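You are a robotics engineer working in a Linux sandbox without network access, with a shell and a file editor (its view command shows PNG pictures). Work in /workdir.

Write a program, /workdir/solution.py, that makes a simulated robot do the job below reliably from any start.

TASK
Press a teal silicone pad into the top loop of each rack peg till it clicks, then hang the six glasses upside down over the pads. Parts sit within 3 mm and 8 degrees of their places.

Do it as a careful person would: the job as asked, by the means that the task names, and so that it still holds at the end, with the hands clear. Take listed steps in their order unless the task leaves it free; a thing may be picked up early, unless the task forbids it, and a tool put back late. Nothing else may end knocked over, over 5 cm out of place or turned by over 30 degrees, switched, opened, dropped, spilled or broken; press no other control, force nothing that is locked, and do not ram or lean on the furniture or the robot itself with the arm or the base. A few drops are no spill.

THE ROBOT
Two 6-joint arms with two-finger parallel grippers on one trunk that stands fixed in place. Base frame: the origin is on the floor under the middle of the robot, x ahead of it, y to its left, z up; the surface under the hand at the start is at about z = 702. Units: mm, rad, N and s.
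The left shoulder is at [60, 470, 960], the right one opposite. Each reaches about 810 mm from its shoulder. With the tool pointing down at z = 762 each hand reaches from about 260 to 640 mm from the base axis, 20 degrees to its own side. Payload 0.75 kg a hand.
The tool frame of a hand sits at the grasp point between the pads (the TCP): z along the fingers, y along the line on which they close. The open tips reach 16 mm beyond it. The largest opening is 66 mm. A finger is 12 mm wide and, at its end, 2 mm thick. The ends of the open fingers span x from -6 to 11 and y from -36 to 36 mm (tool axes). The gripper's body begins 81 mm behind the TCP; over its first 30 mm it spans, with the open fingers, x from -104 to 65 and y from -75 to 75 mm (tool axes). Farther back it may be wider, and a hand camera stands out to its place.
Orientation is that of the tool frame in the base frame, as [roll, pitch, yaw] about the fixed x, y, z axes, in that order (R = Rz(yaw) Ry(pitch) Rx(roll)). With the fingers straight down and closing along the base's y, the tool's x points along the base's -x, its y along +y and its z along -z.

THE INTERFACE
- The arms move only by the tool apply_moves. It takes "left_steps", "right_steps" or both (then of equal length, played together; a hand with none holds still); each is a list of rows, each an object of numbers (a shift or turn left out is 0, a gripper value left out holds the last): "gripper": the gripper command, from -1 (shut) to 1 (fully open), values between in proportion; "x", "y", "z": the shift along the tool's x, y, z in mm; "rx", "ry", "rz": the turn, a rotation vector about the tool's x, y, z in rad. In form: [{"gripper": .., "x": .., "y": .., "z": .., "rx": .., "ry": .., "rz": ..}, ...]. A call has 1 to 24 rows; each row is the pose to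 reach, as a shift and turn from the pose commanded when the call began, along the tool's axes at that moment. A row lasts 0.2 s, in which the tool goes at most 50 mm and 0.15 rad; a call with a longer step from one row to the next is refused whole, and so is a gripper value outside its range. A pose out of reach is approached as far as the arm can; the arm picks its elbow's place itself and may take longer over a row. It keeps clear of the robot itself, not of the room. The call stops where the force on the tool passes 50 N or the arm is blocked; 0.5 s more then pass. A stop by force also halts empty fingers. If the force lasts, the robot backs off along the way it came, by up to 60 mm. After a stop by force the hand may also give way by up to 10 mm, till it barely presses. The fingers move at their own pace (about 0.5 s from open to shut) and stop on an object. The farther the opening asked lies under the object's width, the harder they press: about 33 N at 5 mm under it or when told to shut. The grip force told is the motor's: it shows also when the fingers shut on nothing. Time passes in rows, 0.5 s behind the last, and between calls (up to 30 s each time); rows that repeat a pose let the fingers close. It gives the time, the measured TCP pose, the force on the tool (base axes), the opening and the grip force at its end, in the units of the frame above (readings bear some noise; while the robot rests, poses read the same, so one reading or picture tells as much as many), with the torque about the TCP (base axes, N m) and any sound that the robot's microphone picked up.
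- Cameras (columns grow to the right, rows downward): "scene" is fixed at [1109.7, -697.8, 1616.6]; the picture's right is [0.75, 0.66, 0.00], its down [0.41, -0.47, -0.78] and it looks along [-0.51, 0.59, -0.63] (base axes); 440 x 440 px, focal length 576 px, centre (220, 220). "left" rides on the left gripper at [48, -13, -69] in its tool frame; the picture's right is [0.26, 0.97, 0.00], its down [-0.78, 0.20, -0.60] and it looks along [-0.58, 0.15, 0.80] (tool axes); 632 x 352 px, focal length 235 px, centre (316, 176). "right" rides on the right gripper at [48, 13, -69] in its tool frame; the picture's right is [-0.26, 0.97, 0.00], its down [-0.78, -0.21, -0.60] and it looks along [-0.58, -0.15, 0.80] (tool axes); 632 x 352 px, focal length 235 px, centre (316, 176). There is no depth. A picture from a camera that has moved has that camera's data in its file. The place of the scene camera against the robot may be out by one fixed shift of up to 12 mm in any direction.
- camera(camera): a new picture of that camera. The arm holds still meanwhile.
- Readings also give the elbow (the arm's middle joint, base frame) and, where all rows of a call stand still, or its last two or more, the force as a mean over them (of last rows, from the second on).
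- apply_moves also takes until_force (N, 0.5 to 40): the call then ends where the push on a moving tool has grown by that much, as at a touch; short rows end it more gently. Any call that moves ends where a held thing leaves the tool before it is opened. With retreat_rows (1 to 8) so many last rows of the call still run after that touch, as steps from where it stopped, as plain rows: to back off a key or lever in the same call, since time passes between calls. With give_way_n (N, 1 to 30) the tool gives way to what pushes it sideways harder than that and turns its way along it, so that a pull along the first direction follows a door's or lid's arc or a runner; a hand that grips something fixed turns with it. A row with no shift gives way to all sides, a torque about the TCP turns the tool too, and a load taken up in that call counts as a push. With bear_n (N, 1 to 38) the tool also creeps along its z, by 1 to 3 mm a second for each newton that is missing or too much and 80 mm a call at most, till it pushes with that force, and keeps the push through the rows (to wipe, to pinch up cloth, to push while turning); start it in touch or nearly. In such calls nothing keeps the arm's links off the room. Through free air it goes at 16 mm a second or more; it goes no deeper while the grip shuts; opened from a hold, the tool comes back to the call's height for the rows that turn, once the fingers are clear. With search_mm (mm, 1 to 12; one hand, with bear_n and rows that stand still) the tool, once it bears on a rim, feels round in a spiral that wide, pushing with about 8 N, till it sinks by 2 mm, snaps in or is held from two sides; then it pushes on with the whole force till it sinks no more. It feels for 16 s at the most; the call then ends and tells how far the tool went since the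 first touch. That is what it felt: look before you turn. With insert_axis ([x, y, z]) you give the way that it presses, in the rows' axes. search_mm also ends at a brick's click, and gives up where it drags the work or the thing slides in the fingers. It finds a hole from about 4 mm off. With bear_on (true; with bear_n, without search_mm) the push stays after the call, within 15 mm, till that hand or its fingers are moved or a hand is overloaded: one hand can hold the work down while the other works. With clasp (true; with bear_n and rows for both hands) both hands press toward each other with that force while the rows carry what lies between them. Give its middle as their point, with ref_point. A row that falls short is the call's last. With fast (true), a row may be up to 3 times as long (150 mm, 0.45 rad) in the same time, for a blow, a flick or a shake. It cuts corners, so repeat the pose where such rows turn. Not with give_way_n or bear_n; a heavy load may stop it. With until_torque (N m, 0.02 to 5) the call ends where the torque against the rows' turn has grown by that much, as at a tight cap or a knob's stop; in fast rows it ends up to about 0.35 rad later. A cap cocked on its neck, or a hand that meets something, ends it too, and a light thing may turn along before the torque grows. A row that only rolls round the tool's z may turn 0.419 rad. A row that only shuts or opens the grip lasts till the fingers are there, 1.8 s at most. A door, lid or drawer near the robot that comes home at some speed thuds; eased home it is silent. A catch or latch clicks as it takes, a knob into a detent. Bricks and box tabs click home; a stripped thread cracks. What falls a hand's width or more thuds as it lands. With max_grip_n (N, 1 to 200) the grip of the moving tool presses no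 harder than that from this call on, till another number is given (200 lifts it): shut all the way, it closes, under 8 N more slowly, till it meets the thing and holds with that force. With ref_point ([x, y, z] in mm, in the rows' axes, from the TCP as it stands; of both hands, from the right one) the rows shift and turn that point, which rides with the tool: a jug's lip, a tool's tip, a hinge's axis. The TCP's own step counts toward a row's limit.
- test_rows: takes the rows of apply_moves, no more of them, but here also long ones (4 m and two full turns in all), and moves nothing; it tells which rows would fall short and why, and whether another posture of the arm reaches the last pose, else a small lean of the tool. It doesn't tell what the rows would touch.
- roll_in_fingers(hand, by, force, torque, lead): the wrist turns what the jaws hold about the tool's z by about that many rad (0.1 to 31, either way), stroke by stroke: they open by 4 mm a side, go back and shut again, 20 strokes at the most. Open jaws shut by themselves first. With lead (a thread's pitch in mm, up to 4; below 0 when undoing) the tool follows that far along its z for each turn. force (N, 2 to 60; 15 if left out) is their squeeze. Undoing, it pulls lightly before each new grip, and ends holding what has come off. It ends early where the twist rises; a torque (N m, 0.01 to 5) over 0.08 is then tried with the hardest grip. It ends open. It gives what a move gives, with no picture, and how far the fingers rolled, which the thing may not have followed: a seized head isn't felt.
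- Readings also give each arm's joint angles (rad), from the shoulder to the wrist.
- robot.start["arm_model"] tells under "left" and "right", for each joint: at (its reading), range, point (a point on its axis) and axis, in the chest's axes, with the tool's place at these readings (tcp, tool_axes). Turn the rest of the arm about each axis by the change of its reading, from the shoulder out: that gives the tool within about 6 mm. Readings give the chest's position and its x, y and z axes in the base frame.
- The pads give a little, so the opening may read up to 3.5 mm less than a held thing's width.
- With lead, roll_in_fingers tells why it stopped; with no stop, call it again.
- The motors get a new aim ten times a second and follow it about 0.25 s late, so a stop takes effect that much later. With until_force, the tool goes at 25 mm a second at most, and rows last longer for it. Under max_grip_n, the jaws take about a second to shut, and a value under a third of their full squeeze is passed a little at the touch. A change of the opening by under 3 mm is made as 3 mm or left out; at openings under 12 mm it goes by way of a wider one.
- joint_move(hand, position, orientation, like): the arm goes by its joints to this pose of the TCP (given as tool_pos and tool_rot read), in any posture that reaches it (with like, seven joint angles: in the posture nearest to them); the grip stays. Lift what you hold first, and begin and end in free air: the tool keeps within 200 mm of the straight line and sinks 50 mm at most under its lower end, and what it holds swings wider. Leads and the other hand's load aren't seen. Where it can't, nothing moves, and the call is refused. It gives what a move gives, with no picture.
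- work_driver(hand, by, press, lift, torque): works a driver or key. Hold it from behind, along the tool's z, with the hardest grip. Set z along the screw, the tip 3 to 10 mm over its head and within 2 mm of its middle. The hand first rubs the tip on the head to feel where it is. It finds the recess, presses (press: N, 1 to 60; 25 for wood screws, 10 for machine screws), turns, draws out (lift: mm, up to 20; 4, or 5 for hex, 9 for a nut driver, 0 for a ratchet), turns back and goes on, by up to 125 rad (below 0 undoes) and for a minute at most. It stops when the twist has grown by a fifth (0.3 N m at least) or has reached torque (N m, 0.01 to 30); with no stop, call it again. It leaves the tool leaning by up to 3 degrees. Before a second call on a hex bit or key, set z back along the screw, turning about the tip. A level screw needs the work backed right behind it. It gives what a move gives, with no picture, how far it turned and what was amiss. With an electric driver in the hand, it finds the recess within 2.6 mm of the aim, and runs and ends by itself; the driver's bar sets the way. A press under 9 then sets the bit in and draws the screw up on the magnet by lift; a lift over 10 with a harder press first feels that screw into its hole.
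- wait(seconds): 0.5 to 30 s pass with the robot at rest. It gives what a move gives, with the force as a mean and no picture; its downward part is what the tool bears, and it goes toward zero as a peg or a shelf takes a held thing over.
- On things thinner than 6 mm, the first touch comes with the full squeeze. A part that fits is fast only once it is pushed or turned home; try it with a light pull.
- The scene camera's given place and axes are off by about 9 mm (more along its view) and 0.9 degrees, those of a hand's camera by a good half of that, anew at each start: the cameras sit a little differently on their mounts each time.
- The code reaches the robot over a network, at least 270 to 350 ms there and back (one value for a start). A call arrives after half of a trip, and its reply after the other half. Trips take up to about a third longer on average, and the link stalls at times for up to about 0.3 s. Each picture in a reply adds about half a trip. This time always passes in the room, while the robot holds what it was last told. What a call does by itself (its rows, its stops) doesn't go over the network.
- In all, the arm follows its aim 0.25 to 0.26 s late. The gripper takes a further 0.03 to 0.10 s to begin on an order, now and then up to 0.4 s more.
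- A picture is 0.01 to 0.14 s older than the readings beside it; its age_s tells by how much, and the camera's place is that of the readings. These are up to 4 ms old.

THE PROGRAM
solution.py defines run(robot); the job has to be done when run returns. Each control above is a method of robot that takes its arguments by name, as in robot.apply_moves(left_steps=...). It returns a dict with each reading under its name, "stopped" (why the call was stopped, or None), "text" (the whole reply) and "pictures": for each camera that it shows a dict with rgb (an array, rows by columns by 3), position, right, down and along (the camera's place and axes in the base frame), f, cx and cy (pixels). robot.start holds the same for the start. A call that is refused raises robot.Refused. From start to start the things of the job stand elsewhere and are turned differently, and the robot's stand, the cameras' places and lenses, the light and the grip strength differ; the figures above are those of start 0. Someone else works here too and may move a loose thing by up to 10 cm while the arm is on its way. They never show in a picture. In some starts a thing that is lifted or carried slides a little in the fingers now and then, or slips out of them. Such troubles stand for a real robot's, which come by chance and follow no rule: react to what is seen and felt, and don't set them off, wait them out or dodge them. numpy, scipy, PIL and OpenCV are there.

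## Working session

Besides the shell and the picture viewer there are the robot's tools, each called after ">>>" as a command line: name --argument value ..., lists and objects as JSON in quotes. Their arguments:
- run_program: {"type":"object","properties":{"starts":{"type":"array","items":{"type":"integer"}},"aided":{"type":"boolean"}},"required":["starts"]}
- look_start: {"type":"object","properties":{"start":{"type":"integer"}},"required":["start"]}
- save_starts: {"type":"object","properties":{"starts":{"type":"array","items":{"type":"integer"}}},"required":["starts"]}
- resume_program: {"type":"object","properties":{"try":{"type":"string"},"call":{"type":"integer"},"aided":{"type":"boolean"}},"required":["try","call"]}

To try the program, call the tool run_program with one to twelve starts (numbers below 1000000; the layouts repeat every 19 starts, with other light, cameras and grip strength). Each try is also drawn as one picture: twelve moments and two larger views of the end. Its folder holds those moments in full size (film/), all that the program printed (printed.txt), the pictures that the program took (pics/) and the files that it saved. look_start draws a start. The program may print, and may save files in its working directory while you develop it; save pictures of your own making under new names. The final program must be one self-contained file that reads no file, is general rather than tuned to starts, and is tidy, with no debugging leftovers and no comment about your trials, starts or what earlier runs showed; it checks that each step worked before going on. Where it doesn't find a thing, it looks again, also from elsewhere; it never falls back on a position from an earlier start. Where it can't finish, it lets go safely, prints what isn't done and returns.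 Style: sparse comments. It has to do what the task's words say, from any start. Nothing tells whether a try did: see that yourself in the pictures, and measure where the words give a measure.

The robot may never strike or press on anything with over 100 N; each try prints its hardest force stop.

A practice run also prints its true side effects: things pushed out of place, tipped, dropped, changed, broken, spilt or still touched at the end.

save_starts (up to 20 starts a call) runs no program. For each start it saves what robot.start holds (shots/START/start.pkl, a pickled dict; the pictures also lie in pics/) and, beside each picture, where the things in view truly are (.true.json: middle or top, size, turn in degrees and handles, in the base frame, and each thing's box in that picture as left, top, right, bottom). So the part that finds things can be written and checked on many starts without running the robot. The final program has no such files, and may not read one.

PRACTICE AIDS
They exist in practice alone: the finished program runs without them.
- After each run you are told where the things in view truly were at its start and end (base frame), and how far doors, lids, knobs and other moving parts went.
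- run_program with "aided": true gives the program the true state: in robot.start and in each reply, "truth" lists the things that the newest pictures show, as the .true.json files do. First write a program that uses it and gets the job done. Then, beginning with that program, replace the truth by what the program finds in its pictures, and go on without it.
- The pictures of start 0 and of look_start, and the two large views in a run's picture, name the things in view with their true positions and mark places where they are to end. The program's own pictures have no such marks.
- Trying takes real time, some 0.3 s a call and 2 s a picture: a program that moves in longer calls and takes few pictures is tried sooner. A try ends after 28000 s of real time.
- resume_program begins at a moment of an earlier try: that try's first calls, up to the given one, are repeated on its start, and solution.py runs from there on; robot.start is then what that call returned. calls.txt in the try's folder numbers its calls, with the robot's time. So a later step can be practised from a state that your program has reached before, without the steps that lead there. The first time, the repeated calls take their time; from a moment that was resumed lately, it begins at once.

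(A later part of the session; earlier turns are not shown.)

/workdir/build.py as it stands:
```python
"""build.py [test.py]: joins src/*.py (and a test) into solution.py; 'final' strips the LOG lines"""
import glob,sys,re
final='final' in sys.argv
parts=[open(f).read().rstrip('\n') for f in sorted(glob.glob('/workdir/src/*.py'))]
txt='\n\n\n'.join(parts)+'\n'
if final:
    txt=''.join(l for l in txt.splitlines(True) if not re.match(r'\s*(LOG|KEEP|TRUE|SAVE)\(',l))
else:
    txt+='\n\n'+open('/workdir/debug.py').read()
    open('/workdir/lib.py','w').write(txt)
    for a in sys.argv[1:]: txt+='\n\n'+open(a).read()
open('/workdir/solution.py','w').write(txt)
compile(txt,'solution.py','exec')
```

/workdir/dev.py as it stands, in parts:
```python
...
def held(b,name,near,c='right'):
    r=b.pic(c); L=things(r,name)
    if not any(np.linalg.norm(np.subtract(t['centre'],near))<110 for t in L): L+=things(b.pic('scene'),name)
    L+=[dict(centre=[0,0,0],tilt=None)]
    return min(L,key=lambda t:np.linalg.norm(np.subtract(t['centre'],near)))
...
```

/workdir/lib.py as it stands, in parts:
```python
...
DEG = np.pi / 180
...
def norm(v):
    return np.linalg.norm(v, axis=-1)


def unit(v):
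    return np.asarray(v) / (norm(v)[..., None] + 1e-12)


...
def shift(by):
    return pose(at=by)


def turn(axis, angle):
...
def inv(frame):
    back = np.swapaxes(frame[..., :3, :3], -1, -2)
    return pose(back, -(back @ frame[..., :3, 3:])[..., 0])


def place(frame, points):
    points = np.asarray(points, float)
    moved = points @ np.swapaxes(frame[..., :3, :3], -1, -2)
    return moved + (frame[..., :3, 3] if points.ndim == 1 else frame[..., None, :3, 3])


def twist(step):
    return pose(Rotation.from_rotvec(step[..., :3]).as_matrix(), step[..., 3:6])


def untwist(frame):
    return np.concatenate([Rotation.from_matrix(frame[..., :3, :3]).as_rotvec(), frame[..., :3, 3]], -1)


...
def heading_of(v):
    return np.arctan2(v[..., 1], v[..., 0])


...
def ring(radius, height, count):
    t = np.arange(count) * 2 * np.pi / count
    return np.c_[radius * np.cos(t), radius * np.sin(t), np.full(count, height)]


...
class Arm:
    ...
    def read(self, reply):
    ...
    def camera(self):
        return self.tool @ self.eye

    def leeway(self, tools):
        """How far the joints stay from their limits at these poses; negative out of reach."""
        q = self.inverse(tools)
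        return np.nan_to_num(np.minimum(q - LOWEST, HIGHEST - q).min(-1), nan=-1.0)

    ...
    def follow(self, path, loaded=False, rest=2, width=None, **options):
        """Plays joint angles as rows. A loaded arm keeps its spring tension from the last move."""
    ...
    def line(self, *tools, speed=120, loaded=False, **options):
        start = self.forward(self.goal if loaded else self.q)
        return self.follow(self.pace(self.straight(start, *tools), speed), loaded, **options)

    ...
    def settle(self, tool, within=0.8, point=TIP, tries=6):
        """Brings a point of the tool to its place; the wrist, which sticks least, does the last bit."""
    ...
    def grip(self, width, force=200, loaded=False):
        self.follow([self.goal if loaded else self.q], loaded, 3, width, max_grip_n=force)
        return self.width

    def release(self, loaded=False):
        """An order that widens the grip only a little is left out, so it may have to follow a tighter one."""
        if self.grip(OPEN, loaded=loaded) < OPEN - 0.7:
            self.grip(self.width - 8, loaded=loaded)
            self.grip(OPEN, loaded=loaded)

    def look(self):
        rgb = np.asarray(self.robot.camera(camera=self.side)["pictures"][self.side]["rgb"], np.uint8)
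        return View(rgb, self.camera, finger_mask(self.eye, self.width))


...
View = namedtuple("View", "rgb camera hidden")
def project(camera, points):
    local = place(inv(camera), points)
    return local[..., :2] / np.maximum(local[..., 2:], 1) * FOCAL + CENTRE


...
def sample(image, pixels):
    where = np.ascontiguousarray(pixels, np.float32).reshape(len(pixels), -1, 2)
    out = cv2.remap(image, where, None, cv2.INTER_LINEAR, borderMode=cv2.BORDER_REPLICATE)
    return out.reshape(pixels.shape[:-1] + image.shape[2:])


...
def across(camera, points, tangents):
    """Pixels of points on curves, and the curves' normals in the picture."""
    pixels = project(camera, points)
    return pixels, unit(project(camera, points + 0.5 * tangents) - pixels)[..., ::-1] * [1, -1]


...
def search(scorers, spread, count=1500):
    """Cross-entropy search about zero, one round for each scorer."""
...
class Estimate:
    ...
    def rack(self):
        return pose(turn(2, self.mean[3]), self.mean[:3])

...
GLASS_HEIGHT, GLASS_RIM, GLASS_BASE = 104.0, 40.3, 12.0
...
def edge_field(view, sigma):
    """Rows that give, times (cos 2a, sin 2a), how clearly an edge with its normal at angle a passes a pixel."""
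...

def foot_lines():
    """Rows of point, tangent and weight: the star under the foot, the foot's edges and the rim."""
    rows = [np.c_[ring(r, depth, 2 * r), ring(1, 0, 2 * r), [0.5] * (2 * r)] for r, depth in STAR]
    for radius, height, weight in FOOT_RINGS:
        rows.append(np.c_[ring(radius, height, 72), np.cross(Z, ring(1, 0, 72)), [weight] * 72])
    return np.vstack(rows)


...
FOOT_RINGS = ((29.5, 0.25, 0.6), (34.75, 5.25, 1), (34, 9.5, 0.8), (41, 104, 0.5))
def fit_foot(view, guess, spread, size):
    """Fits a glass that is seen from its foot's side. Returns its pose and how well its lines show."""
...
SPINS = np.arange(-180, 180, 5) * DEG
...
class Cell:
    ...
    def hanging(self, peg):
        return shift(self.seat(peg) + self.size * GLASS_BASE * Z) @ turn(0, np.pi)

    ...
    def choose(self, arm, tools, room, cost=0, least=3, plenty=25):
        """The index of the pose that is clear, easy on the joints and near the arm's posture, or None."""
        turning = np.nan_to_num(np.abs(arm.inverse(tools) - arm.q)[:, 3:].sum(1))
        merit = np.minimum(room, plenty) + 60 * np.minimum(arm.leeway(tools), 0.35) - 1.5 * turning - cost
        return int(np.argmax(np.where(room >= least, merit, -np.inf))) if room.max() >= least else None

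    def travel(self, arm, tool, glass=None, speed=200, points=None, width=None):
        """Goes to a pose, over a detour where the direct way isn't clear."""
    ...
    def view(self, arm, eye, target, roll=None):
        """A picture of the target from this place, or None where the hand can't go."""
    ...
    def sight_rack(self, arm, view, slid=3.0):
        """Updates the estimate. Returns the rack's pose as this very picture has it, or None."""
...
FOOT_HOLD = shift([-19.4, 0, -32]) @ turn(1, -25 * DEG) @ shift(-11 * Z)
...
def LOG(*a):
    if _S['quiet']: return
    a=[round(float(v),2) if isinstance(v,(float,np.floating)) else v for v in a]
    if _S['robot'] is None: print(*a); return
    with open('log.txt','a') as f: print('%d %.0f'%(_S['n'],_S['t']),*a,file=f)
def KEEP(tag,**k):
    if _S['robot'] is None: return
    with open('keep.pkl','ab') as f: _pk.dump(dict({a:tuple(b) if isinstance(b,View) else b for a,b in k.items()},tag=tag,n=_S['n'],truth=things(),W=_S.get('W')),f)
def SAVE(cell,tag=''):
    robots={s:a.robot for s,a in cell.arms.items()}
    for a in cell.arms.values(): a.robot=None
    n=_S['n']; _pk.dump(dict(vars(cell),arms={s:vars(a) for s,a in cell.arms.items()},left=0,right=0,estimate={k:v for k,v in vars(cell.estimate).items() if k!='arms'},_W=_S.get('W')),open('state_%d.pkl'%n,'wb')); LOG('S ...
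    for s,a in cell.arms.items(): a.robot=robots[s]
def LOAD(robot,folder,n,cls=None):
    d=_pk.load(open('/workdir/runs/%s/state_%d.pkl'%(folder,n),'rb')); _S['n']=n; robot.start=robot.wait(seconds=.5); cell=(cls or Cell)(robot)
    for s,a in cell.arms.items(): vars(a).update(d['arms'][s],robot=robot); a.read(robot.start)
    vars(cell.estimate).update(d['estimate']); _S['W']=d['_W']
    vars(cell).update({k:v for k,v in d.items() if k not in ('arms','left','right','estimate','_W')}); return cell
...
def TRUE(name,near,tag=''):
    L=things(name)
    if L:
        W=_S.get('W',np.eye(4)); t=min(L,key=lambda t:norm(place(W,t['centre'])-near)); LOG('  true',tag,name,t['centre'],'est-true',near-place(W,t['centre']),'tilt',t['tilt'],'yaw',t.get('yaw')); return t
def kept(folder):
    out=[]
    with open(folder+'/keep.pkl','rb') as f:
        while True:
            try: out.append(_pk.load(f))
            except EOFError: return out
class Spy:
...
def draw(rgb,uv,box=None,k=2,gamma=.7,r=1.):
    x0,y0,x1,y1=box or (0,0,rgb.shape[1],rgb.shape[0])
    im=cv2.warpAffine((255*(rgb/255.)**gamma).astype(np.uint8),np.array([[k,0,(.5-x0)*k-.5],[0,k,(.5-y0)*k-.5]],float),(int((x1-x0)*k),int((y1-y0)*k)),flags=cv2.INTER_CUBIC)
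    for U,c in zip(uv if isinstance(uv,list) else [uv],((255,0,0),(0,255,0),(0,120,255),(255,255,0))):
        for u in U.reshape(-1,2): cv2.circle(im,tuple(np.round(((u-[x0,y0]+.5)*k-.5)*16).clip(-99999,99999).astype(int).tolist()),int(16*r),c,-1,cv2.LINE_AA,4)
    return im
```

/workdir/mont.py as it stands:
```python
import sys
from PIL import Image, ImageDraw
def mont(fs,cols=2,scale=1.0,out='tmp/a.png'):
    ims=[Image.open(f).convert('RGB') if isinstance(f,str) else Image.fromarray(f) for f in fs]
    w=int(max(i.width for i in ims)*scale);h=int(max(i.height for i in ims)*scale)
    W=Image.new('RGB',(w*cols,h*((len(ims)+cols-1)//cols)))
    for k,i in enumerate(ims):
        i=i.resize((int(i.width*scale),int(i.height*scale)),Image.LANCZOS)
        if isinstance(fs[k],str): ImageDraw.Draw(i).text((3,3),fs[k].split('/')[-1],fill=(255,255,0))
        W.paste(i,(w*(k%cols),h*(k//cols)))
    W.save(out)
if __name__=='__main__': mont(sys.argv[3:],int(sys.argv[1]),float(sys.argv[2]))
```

View /workdir/tmp/a.png

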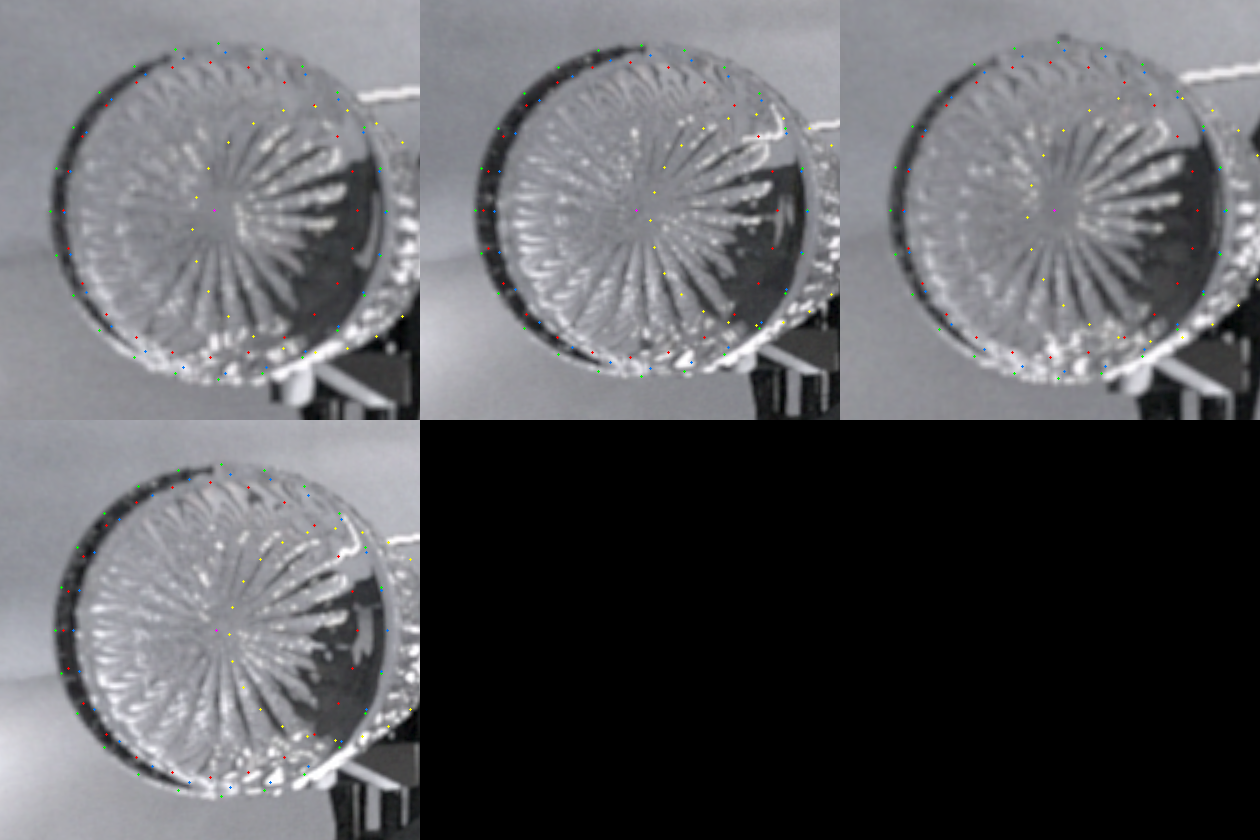

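View /workdir/runs/037_start0/pics/386_right.png

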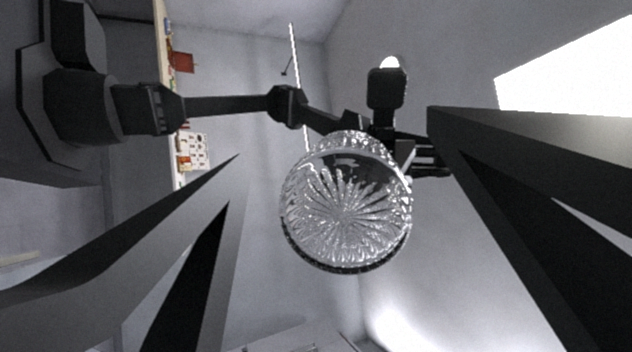

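```bash
cd /workdir && cat > t/e7.py <<'E'
def show(tag,G):
    t=TRUE('embossed',place(G,52*Z),tag)
    if t: LOG('    ',{k:v for k,v in t.items() if k not in('name','box','centre')})
def run(robot):
    robot=Spy(robot); c=LOAD(robot,'037_start0',338); L,R=c.left,c.right; K=[57,57,57,1,1,1]
    glass=L.tool@c.held@turn(2,c.spin)
    for back,sp in ((75,(.04,.04,.001,5,5,3)),(35,(.02,.02,.001,2,2,2)),(15,(.02,.02,.001,2,2,2)),(0,(.02,.02,.001,2,2,2))):
        tool=glass@shift(-back*Z)@inv(FOOT_HOLD)
        R.line(tool,speed=40); LOG('miss',R.settle(tool,1.0,FOOT_HOLD[:3,3])); v=R.look(); KEEP('offer',view=v,guess=glass)
        seen,q=fit_foot(v,glass,sp,c.size); LOG(back,untwist(inv(glass)@seen)*K,q,L.force,R.force); glass=seen
    show('before',glass)
    LOG('grip',R.grip(0),L.force,R.force); L.grip(24); L.line(glass@shift(60*Z)@inv(glass)@L.tool,speed=60)
    v=R.look(); KEEP('held',view=v,guess=R.tool@FOOT_HOLD); seen,q=fit_foot(v,R.tool@FOOT_HOLD,(.04,.04,.001,3,1,3),c.size); held=inv(R.tool)@seen
    LOG('held',untwist(inv(FOOT_HOLD)@held)*K,q,R.width); show('held',seen)
    c.at_work='left'; peg=1
    G=c.rack@c.hanging(peg)@turn(2,SPINS); T=G@inv(held)
    room=np.minimum(c.room(R,T),c.room(R,shift(115*Z)@T)); LOG(room[::2].round()); LOG(R.leeway(T)[::2])
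    i=c.choose(R,T,room); G=G[i]; LOG('spin',SPINS[i]/DEG)
    c.travel(R,shift(115*Z)@T[i],held,speed=150)
    v=R.look(); KEEP('held',view=v,guess=R.tool@held); seen,q=fit_foot(v,R.tool@held,(.04,.04,.001,3,1,3),c.size); held=inv(R.tool)@seen
    LOG('held',untwist(inv(FOOT_HOLD)@held)*K,q,R.width); show('held',seen); LOG('axis',seen[:2,2]/DEG)
    c.held=held; c.G=G; SAVE(c)
E
python build.py t/e7.py
```

```text
(no output)
```

>>> resume_program --try "037_start0" --call 338 --aided true

```text
start 0: the program ran to its end; ended at 746 s after 25 calls; force stops 0; side effects: drip tray was pushed out of place; glass is still touched; picture: runs/039_start0/film.png
truly, at the start (base frame, mm): embossed glass middle [382.0, 405.0, 754.0], turned -75.0 degrees; embossed glass middle [507.0, 433.0, 754.0], turned -70.0 degrees; embossed glass middle [414.0, 233.0, 754.0], turned -18.0 degrees; embossed glass middle [552.0, 224.0, 754.0], turned 31.0 degrees; embossed glass middle [694.0, 382.0, 754.0], turned 76.0 degrees; embossed glass middle [756.0, 221.0, 754.0], turned -162.0 degrees; silicone pad middle [433.0, -37.0, 709.0], turned 77.0 degrees; silicone pad middle [472.0, -287.0, 709.0], turned -97.0 degrees; silicone pad middle [320.0, -17.0, 709.0], turned -104.0 degrees; silicone pad middle [406.0, -137.0, 709.0], turned 27.0 degrees; silicone pad middle [473.0, -222.0, 709.0], turned 86.0 degrees; silicone pad middle [531.0, -302.0, 709.0], turned -85.0 degrees; glass rack middle [574.0, 17.0, 816.0], turned -85.0 degrees; drip tray middle [574.0, 17.0, 709.0], turned -85.0 degrees; folded paper middle [580.0, -283.0, 707.0], its own corners [[577.0, -220.0, 714.0], [576.0, -346.0, 702.0], [583.0, -346.0, 702.0], [583.0, -220.0,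 714.0]], 100% lying open
truly, at the end (base frame, mm): embossed glass middle [381.0, 404.0, 754.0], turned -78.0 degrees; embossed glass middle [439.0, -268.0, 953.0], turned -150.0 degrees; embossed glass middle [414.0, 233.0, 754.0], turned -18.0 degrees; embossed glass middle [552.0, 224.0, 754.0], turned 31.0 degrees; embossed glass middle [694.0, 382.0, 754.0], turned 76.0 degrees; embossed glass middle [756.0, 221.0, 754.0], turned -162.0 degrees; silicone pad middle [283.0, -289.0, 871.0], turned -145.0 degrees; silicone pad middle [396.0, -349.0, 871.0], turned -25.0 degrees; silicone pad middle [485.0, -183.0, 871.0], turned -157.0 degrees; silicone pad middle [372.0, -123.0, 871.0], turned 28.0 degrees; silicone pad middle [327.0, -207.0, 871.0], turned 84.0 degrees; silicone pad middle [440.0, -267.0, 871.0], turned -88.0 degrees; glass rack middle [388.0, -229.0, 816.0], turned -118.0 degrees; drip tray middle [386.0, -229.0, 709.0], turned -118.0 degrees; folded paper middle [580.0, -283.0, 707.0], its own corners [[577.0, -220.0, 714.0], [576.0, -346.0, 702.0], [583.0, -346.0, 702.0], [583.0, -220.0, 714.0]], 100% lying open; folded paper middle [629.0, -329.0, 705.0], its own corners [[642.0, -268.0, 702.0], [611.0, -388.0, 709.0], [618.0, -390.0, 709.0], [647.0, -270.0, 702.0]], 100% lying open
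```

```bash
cd /workdir && ./L; d=$(ls -d runs/* | tail -1); python mont.py 2 1 $(ls $d/pics/*right.png | tail -6)
```

```text
/workdir/runs/039_start0
341 703 miss 0.78
342 703 75 [-3.34 1.04 0.01 -4.34 -2.89 -0.37] 0.5 [4.4 -5.5 2.8] [1.5 1.9 2.8]
344 708 miss 0.62
345 708 35 [0.06 0.08 -0.01 0.39 -0.05 -0.76] 0.46 [4.4 -5.5 2.8] [-6.7 -8.8 -0.9]
348 713 miss 0.8
349 713 15 [-0.06 -0.11 -0. 0.14 0.23 0.63] 0.41 [4.4 -5.5 2.8] [3.8 4.4 1.5]
353 720 miss 0.96
354 720 0 [0.42 -0.01 0.01 -0.89 1.69 3.21] 0.27 [4.4 -5.5 2.8] [-1.5 -4. 0.9]
354 720 true before embossed [283.0, 102.0, 1157.0] est-true [1.85 1.91 0.87] tilt 57 yaw 134.0
354 720 {'size': [83.0, 83.0, 104.0], 'yaw': 134.0, 'tilt': 57, 'foot_top_z': [1088.0, 1227.0]}
355 723 grip 62.9 [4.4 -5.5 2.8] [-4.5 -2.8 0.3]
358 727 held [0.14 0.04 0.01 -0.4 0.49 2.58] 0.28 62.9
358 727 true held embossed [282.0, 103.0, 1152.0] est-true [2.74 1.55 4.51] tilt 58 yaw 134.0
358 727 {'size': [83.0, 83.0, 104.0], 'yaw': 134.0, 'tilt': 58, 'foot_top_z': [1083.0, 1222.0]}
358 727 [19. 19. 13. 7. 3. 0. -1. -2. -3. 0. -1. -3. -inf -3. -4. -7. -9. -11. -13. -13. -13. -12. -10. -7. -1. -0. -0. -0. -1. -2. -1. 1. 4. 7. 11. 19.]
358 727 [0.69 0.71 0.74 0.76 0.79 0.77 0.68 0.59 0.5 0.42 0.35 0.3 0.01 0.15 0.31 0.37 0.45 0.53 0.62 0.71 0.8 0.78 0.75 0.73 0.7 0.68 0.66 0.65 0.64 0.63 0.63 0.63 0.63 0.64 0.66 0.67]
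358 727 spin -175.0
360 734 detour 0.14
363 745 held [0.74 0.03 -0.01 0.1 0.41 4.48] 0.28 63.1
363 745 true held embossed [439.0, -268.0, 953.0] est-true [-1.72 2.17 -2.69] tilt 180 yaw -150.0
363 745 {'size': [83.0, 83.0, 104.0], 'yaw': -150.0, 'tilt': 180, 'foot_top_z': [901.0, 1005.0]}
363 745 axis [-0.26 -0.51]
```

View /workdir/tmp/a.png

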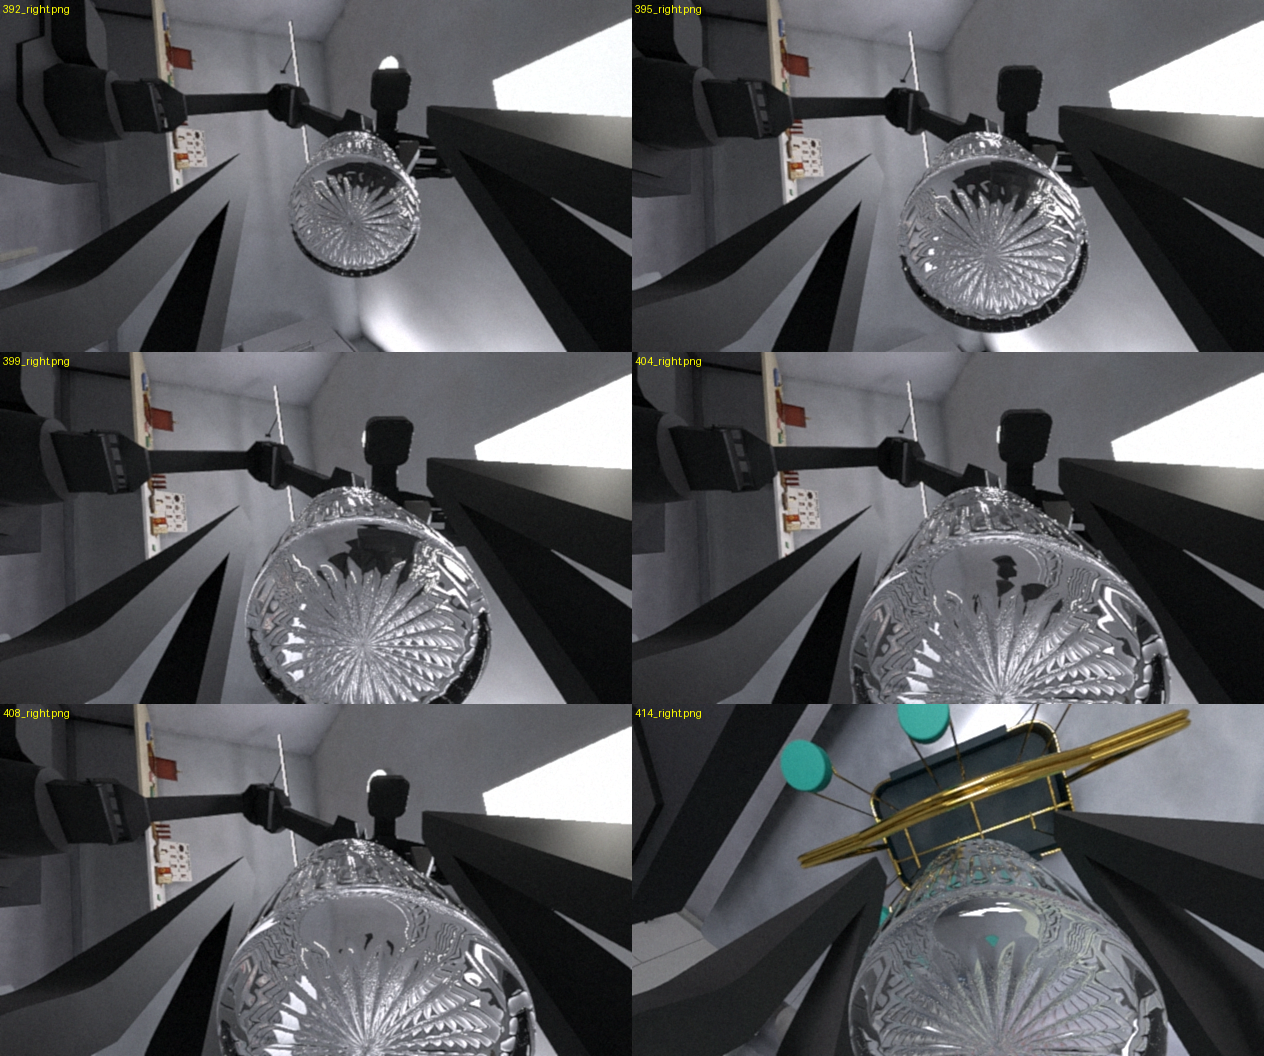

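```bash
cd /workdir && cat > t/held.py <<'E'
import sys,glob,time; sys.path.insert(0,'/workdir')
from lib import *
from mont import mont
ims=[]
for k in kept(sorted(glob.glob('/workdir/runs/'+sys.argv[1]+'*'))[-1]):
    if k['tag'] in sys.argv[2:]:
        v=View(*k['view']); G=k['guess']
        ims.append(draw(v.rgb,[project(v.camera,place(G,ring(r,h,72))) for r,h,_ in FOOT_RINGS],(190,110,570,352),k=2,r=1))
mont(ims[-4:],2)
E
python t/held.py 039 offer held
```

```text
(no output)
```

View /workdir/tmp/a.png

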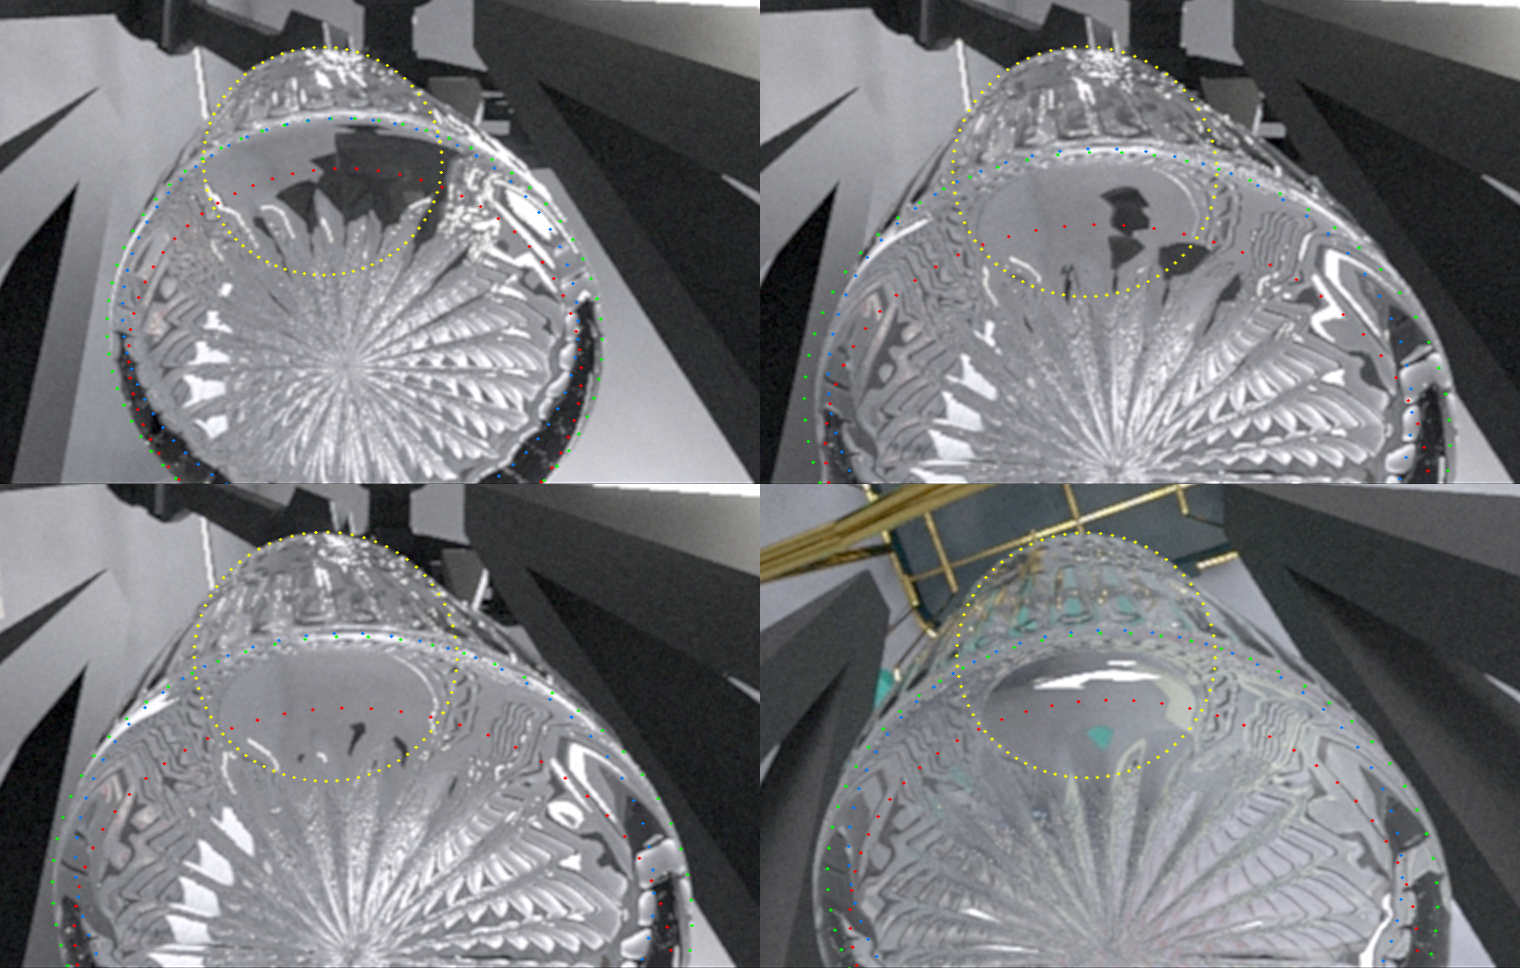

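```bash
cd /workdir && python - <<'E'
s=open('src/f_glass.py').read()
old=s[s.index("def foot_lines():"):]
new='''def glass_lines(eye):
    """Rows of point, tangent and weight: the star under the foot, the foot's edge and the outline as seen from eye."""
    def wall(angles, heights):
        return np.c_[np.cos(angles), np.sin(angles), 0 * angles] * (34.2 + 0.067 * heights)[:, None] + np.outer(heights, Z)

    rows = [np.c_[ring(r, 3, 2 * r), ring(1, 0, 2 * r), [STARW] * (2 * r)] for r in (5, 8, 11, 14, 18)]
    rows.append(np.c_[ring(34.75, 5.25, 120), np.cross(Z, ring(1, 0, 120)), np.ones(120)])
    half = np.arccos(min((34.2 + 0.067 * eye[2]) / norm(eye[:2]), 1))
    if half > 0.4:
        angles, heights = heading_of(eye) + np.linspace(-half, half, 30), np.linspace(12, 100, 20)
        rim = wall(angles, np.full(30, GLASS_HEIGHT))
        rows.append(np.c_[rim, unit(np.cross(Z, rim)), np.ones(30)])
        for side in (wall(np.full(20, angle), heights) for angle in angles[[0, -1]]):
            rows.append(np.c_[side, unit(np.gradient(side, axis=0)), np.full(20, 0.7)])
    return np.vstack(rows)


STARW = 0.5


def fit_foot(view, guess, spread, size):
    """Fits a glass that is seen from its foot's side. Returns its pose and how well its lines show."""
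    lines, spread = glass_lines(place(inv(guess), view.camera[:3, 3]) / size), np.asarray(spread, float)

    def scorer(sigma):
        field = edge_field(view, sigma)

        def score(steps):
            pixels, normals = across(inv(guess @ twist(steps)) @ view.camera, size * lines[:, :3], lines[:, 3:6])
            seen, (x, y) = sample(field, pixels), np.moveaxis(normals, -1, 0)
            fit = (seen[..., 0] * (x * x - y * y) + seen[..., 1] * 2 * x * y) @ lines[:, 6]
            return fit - 0.5 * norm(steps / spread) ** 2
        return score

    scorers = [scorer(sigma) for sigma in (3, 2.5, 2, 1.5, 1.2, 1, 1, 1)]
    step = search(scorers, spread, 400)
    pixels = project(inv(guess @ twist(step)) @ view.camera, size * lines[None, :, :3])
    shown = sample(np.pad(np.float32(~view.hidden), 1), pixels + 1)[0]
    return guess @ twist(step), scorers[-1](step[None])[0] / (shown @ lines[:, 6] + 20)
'''
open('src/f_glass.py','w').write(s.replace(old,new))
E
cat > t/held.py <<'E'
import sys,glob,time; sys.path.insert(0,'/workdir')
from lib import *
from mont import mont
ims=[]
for k in kept(sorted(glob.glob('/workdir/runs/'+sys.argv[1]+'*'))[-1]):
    if k['tag'] in sys.argv[2:]:
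        v=View(*k['view']); G=k['guess']; size=k.get('size',1); T,q=fit_foot(v,G,k.get('spread',(.04,.04,.001,4,4,3)),size); print(k['n'],k['tag'],untwist(inv(G)@T)*[57,57,57,1,1,1],round(q,2))
        u=project(v.camera,place(T,size*glass_lines(place(inv(T),v.camera[:3,3]))[:,:3])); c=(u.min(0)+np.minimum(u.max(0),[632,352]))/2; r=max(np.ptp(u[:,0])/2+15,40)
        ims.append(draw(v.rgb,u,(c[0]-r,c[1]-r*.9,c[0]+r,c[1]+r*.9),k=200/r,r=.8))
mont(ims[-12:],4)
E
python build.py; python t/held.py 038 multi;  python t/held.py 039 offer held
```

```text
341 multi [-2.03  1.66  0.03 -5.56 -1.14  0.06] 0.64
343 multi [-2.88  2.01  0.03 -5.44 -1.31 -0.34] 0.5
345 multi [-3.07  0.35  0.   -3.18 -1.99 -1.49] 0.56
348 multi [-1.94  1.71  0.01 -5.15 -0.85 -0.38] 0.53
350 multi [-1.73  2.25  0.   -5.32 -0.7  -0.93] 0.55
352 multi [-2.01  0.94  0.   -3.49 -0.49 -1.61] 0.51
355 multi [-3.49 -0.85  0.01 -4.32 -0.86 -0.67] 0.56
357 multi [-2.25  1.21 -0.01 -5.24 -1.24 -0.67] 0.48
359 multi [-0.3   1.51  0.01 -4.42  3.07 -2.23] 0.51
362 multi [-2.82 -2.23 -0.   -4.58 -0.9  -2.47] 0.54
364 multi [-2.88  2.16  0.01 -5.3  -1.85  0.39] 0.57
366 multi [-2.5   1.87 -0.02 -6.29 -0.37 -1.55] 0.57
369 multi [-3.13 -1.95 -0.01 -3.97 -1.49 -2.64] 0.51
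371 multi [-2.25  0.43 -0.01 -4.53 -1.02 -0.1 ] 0.58
373 multi [-3.11  2.32  0.02 -6.09 -1.18 -0.48] 0.57
378 multi [ 0.53 -1.64  0.01 -2.48 -0.06 -2.35] 0.59
380 multi [-2.39  2.    0.01 -5.46 -1.61  0.23] 0.54
382 multi [-0.88  2.29 -0.01 -6.39  0.59  0.15] 0.52
385 multi [-1.61  1.29  0.02 -3.5  -1.94 -2.63] 0.5
387 multi [-1.89  1.13 -0.01 -4.88 -1.33 -0.34] 0.64
389 multi [-4.85  2.94 -0.02 -5.96 -3.06 -0.11] 0.56
342 offer [-3.58  1.02  0.   -4.58 -2.92 -0.17] 0.55
345 offer [ 0.31  0.16  0.01 -0.08  0.13 -0.57] 0.57
349 offer [-0.09 -0.32  0.01 -0.03  0.27  0.37] 0.54
354 offer [ 0.57  0.02  0.   -1.02  2.11  3.92] 0.45
358 held [ 0.1  -0.16  0.01 -0.31  0.66  1.27] 0.49
363 held [-0.12  0.3  -0.02 -0.14 -1.89  3.75] 0.44
```

View /workdir/tmp/a.png

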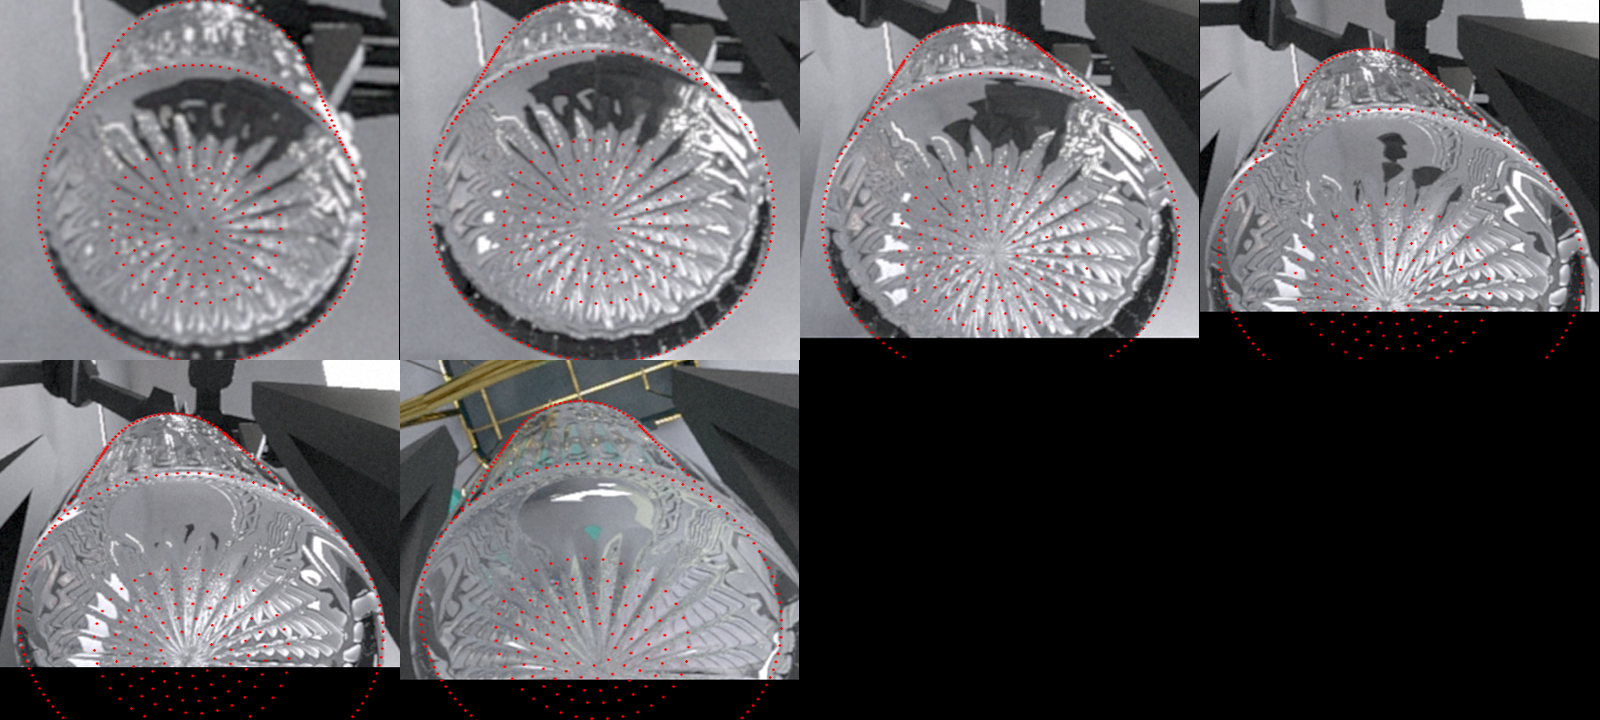

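```bash
cd /workdir && cat > t/e8.py <<'E'
def show(tag,G):
    t=TRUE('embossed',place(G,52*Z),tag)
    if t: LOG('    ',t['foot_top_z'])
def run(robot):
    robot=Spy(robot); c=LOAD(robot,'039_start0',363); L,R=c.left,c.right; K=[57,57,57,1,1,1]
    held=FOOT_HOLD; rel=inv(c.rack)@c.G; G=c.G; pt=place(held,GLASS_BASE*Z)
    for up in (115,40,12):
        R.line(shift(up*Z)@G@inv(held),speed=50); v=R.look(); rack=c.sight_rack(R,v); KEEP('hang',view=v,rack=rack)
        if rack is not None: LOG(up,'rack moved',place(rack@rel,0*Z)-c.G[:3,3]); G=rack@rel
    LOG('miss',R.settle(shift(10*Z)@G@inv(held),.7,pt))
    for up in (8,6,4,2,0,-2,-4,-6):
        R.line(shift(up*Z)@G@inv(held),speed=8,loaded=True); v=R.look(); LOG(up,place(R.tool,pt)-place(G,GLASS_BASE*Z),R.force); show('low',R.tool@held)
    R.follow([R.q]); LOG(place(R.tool,pt)-place(G,GLASS_BASE*Z),R.force)
    R.release(); t0=R.tool; LOG('w',R.width)
    for up in (0,15,35,75):
        if up: R.line(shift(up*Z)@t0,speed=30)
        v=R.look(); rack=c.sight_rack(R,v); G=(c.rack if rack is None else rack)@rel; KEEP('hung',view=v,guess=G); seen,q=fit_foot(v,G,(.04,.04,.001,3,3,2),c.size); LOG(up,untwist(inv(G)@seen)*K,q); show('hung',seen)
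    TRUE('silicone',place(G,20*Z))
E
python build.py t/e8.py
```

```text
(no output)
```

>>> resume_program --try "039_start0" --call 363 --aided true

```text
start 0: the program ran to its end; ended at 797 s after 38 calls; force stops 0; side effects: drip tray was pushed out of place; picture: runs/040_start0/film.png
truly, at the start (base frame, mm): embossed glass middle [382.0, 405.0, 754.0], turned -75.0 degrees; embossed glass middle [507.0, 433.0, 754.0], turned -70.0 degrees; embossed glass middle [414.0, 233.0, 754.0], turned -18.0 degrees; embossed glass middle [552.0, 224.0, 754.0], turned 31.0 degrees; embossed glass middle [694.0, 382.0, 754.0], turned 76.0 degrees; embossed glass middle [756.0, 221.0, 754.0], turned -162.0 degrees; silicone pad middle [433.0, -37.0, 709.0], turned 77.0 degrees; silicone pad middle [472.0, -287.0, 709.0], turned -97.0 degrees; silicone pad middle [320.0, -17.0, 709.0], turned -104.0 degrees; silicone pad middle [406.0, -137.0, 709.0], turned 27.0 degrees; silicone pad middle [473.0, -222.0, 709.0], turned 86.0 degrees; silicone pad middle [531.0, -302.0, 709.0], turned -85.0 degrees; glass rack middle [574.0, 17.0, 816.0], turned -85.0 degrees; drip tray middle [574.0, 17.0, 709.0], turned -85.0 degrees; folded paper middle [580.0, -283.0, 707.0], its own corners [[577.0, -220.0, 714.0], [576.0, -346.0, 702.0], [583.0, -346.0, 702.0], [583.0, -220.0, 714.0]], 100% lying open
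truly, at the end (base frame, mm): embossed glass middle [381.0, 404.0, 754.0], turned -78.0 degrees; embossed glass middle [445.0, -268.0, 836.0], turned -147.0 degrees; embossed glass middle [414.0, 233.0, 754.0], turned -18.0 degrees; embossed glass middle [552.0, 224.0, 754.0], turned 31.0 degrees; embossed glass middle [694.0, 382.0, 754.0], turned 76.0 degrees; embossed glass middle [756.0, 221.0, 754.0], turned -162.0 degrees; silicone pad middle [283.0, -289.0, 871.0], turned -145.0 degrees; silicone pad middle [396.0, -349.0, 871.0], turned -25.0 degrees; silicone pad middle [485.0, -183.0, 871.0], turned -157.0 degrees; silicone pad middle [372.0, -123.0, 871.0], turned 28.0 degrees; silicone pad middle [327.0, -207.0, 871.0], turned 84.0 degrees; glass rack middle [388.0, -229.0, 816.0], turned -118.0 degrees; drip tray middle [386.0, -229.0, 709.0], turned -118.0 degrees; folded paper middle [580.0, -283.0, 707.0], its own corners [[577.0, -220.0, 714.0], [576.0, -346.0, 702.0], [583.0, -346.0, 702.0], [583.0, -220.0, 714.0]], 100% lying open; folded paper middle [629.0, -329.0, 705.0], its own corners [[642.0, -268.0, 702.0], [611.0, -388.0, 709.0], [618.0, -390.0, 709.0], [647.0, -270.0, 702.0]], 100% lying open; folded paper middle [643.0, -311.0, 709.0], its own corners [[582.0, -304.0, 707.0], [671.0, -334.0, 707.0], [676.0, -298.0, 704.0], [583.0, -298.0, 707.0]], 100% lying open
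```

```bash
cd /workdir && cat $(ls -d runs/* | tail -1)/log.txt | sed 's/  */ /g'; d=$(ls -d runs/* | tail -1); python mont.py 2 1 $(ls $d/pics/*right.png | tail -6)
```

```text
366 748 sight right 83 [ 0.06 -0.05 -0. ] [0.57 0.73 0.43] 0.27
366 748 115 rack moved [-0.72 0.19 0.34]
368 752 sight right 77 [ 0.3 -0.33 -0.1 ] [2.32 0.59 1.92] 7.81
368 752 40 rack moved [-2.3 -0.32 2.13]
370 755 sight right 71 [-0.14 0.06 0.09] [-1.02 -1.87 1.65] 3.86
370 755 12 rack moved [-0.61 -0.14 1.93]
376 764 miss 1.17
378 766 8 [1.74 0.31 8.64] [-8.7 -2.9 -2.1]
378 766 true low embossed [443.0, -269.0, 847.0] est-true [-2.49 4.64 1.17] tilt 179 yaw -148.0
378 766 [793.0, 900.0]
380 769 6 [1.03 0.22 5.57] [-4.2 -2.7 -2.3]
380 769 true low embossed [442.0, -269.0, 844.0] est-true [-2.48 4.51 1.1 ] tilt 178 yaw -147.0
380 769 [790.0, 897.0]
382 771 4 [2.32 0.42 5.13] [ 0.7 2. -1. ]
382 771 true low embossed [444.0, -268.0, 843.0] est-true [-2.86 3.81 1.66] tilt 179 yaw -147.0
382 771 [790.0, 897.0]
384 773 2 [2.15 0.57 3.38] [-0.2 -0.5 0.6]
384 773 true low embossed [444.0, -268.0, 841.0] est-true [-2.95 3.95 1.91] tilt 179 yaw -147.0
384 773 [788.0, 895.0]
386 775 0 [2.81 0.37 1.54] [ 0.9 -0.1 1.5]
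386 775 true low embossed [444.0, -268.0, 840.0] est-true [-2.19 3.77 1.07] tilt 179 yaw -147.0
386 775 [787.0, 893.0]
388 778 -2 [2.49 0.37 0.65] [ 1.4 -0.4 1.4]
388 778 true low embossed [444.0, -268.0, 838.0] est-true [-2.48 3.76 2.18] tilt 179 yaw -147.0
388 778 [785.0, 892.0]
390 780 -4 [ 2.34 0.2 -1.39] [-0.3 -0.1 0.5]
390 780 true low embossed [444.0, -268.0, 837.0] est-true [-2.74 3.52 1.14] tilt 179 yaw -147.0
390 780 [784.0, 890.0]
392 782 -6 [ 2.7 0.54 -1.57] [1.4 0.3 5.7]
392 782 true low embossed [444.0, -268.0, 837.0] est-true [-2.28 3.98 0.96] tilt 179 yaw -147.0
392 782 [784.0, 890.0]
393 784 [ 2.99 0.83 -1.57] [0.5 0.9 4.1]
394 786 w 66.0
395 786 sight right 78 [ 0.02 -0.04 -0.27] [ 0.61 -0.05 1.66] 2.74
395 786 0 [-0.72 -0.9 -0. -2.72 1.2 0.56] 0.48
395 786 true hung embossed [445.0, -268.0, 836.0] est-true [-2.91 2.88 3.15] tilt 180 yaw -147.0
395 786 [784.0, 889.0]
397 790 sight right 80 [ 0.18 -0.21 0.02] [0.46 0.31 1.36] 2.52
397 790 15 [ 0.43 -0.03 0.01 -4.36 3.04 2.48] 0.46
397 790 true hung embossed [445.0, -268.0, 836.0] est-true [-1.87 3.39 1.13] tilt 180 yaw -147.0
397 790 [784.0, 889.0]
399 793 sight right 76 [-0.44 0.9 0.41] [-4.91 -1.83 -0.23] 21.55
399 793 35 [-0.44 -0.55 0. -2.26 -0.59 -1.01] 0.54
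399 793 true hung embossed [445.0, -268.0, 836.0] est-true [-1.93 3.14 2.47] tilt 180 yaw -147.0
399 793 [784.0, 889.0]
401 797 sight right 89 [-0.3 -0.05 -0.25] [ 3.49 -0.12 -0.24] 2.59
401 797 75 [ 1.66 3.54 0. -5.85 2.63 0.03] 0.5
401 797 true hung embossed [445.0, -268.0, 836.0] est-true [-3.09 2.38 2.26] tilt 180 yaw -147.0
401 797 [784.0, 889.0]
401 797 true silicone [440.0, -267.0, 871.0] est-true [-0.83 1.77 -0.82] tilt 0 yaw -87.0
```

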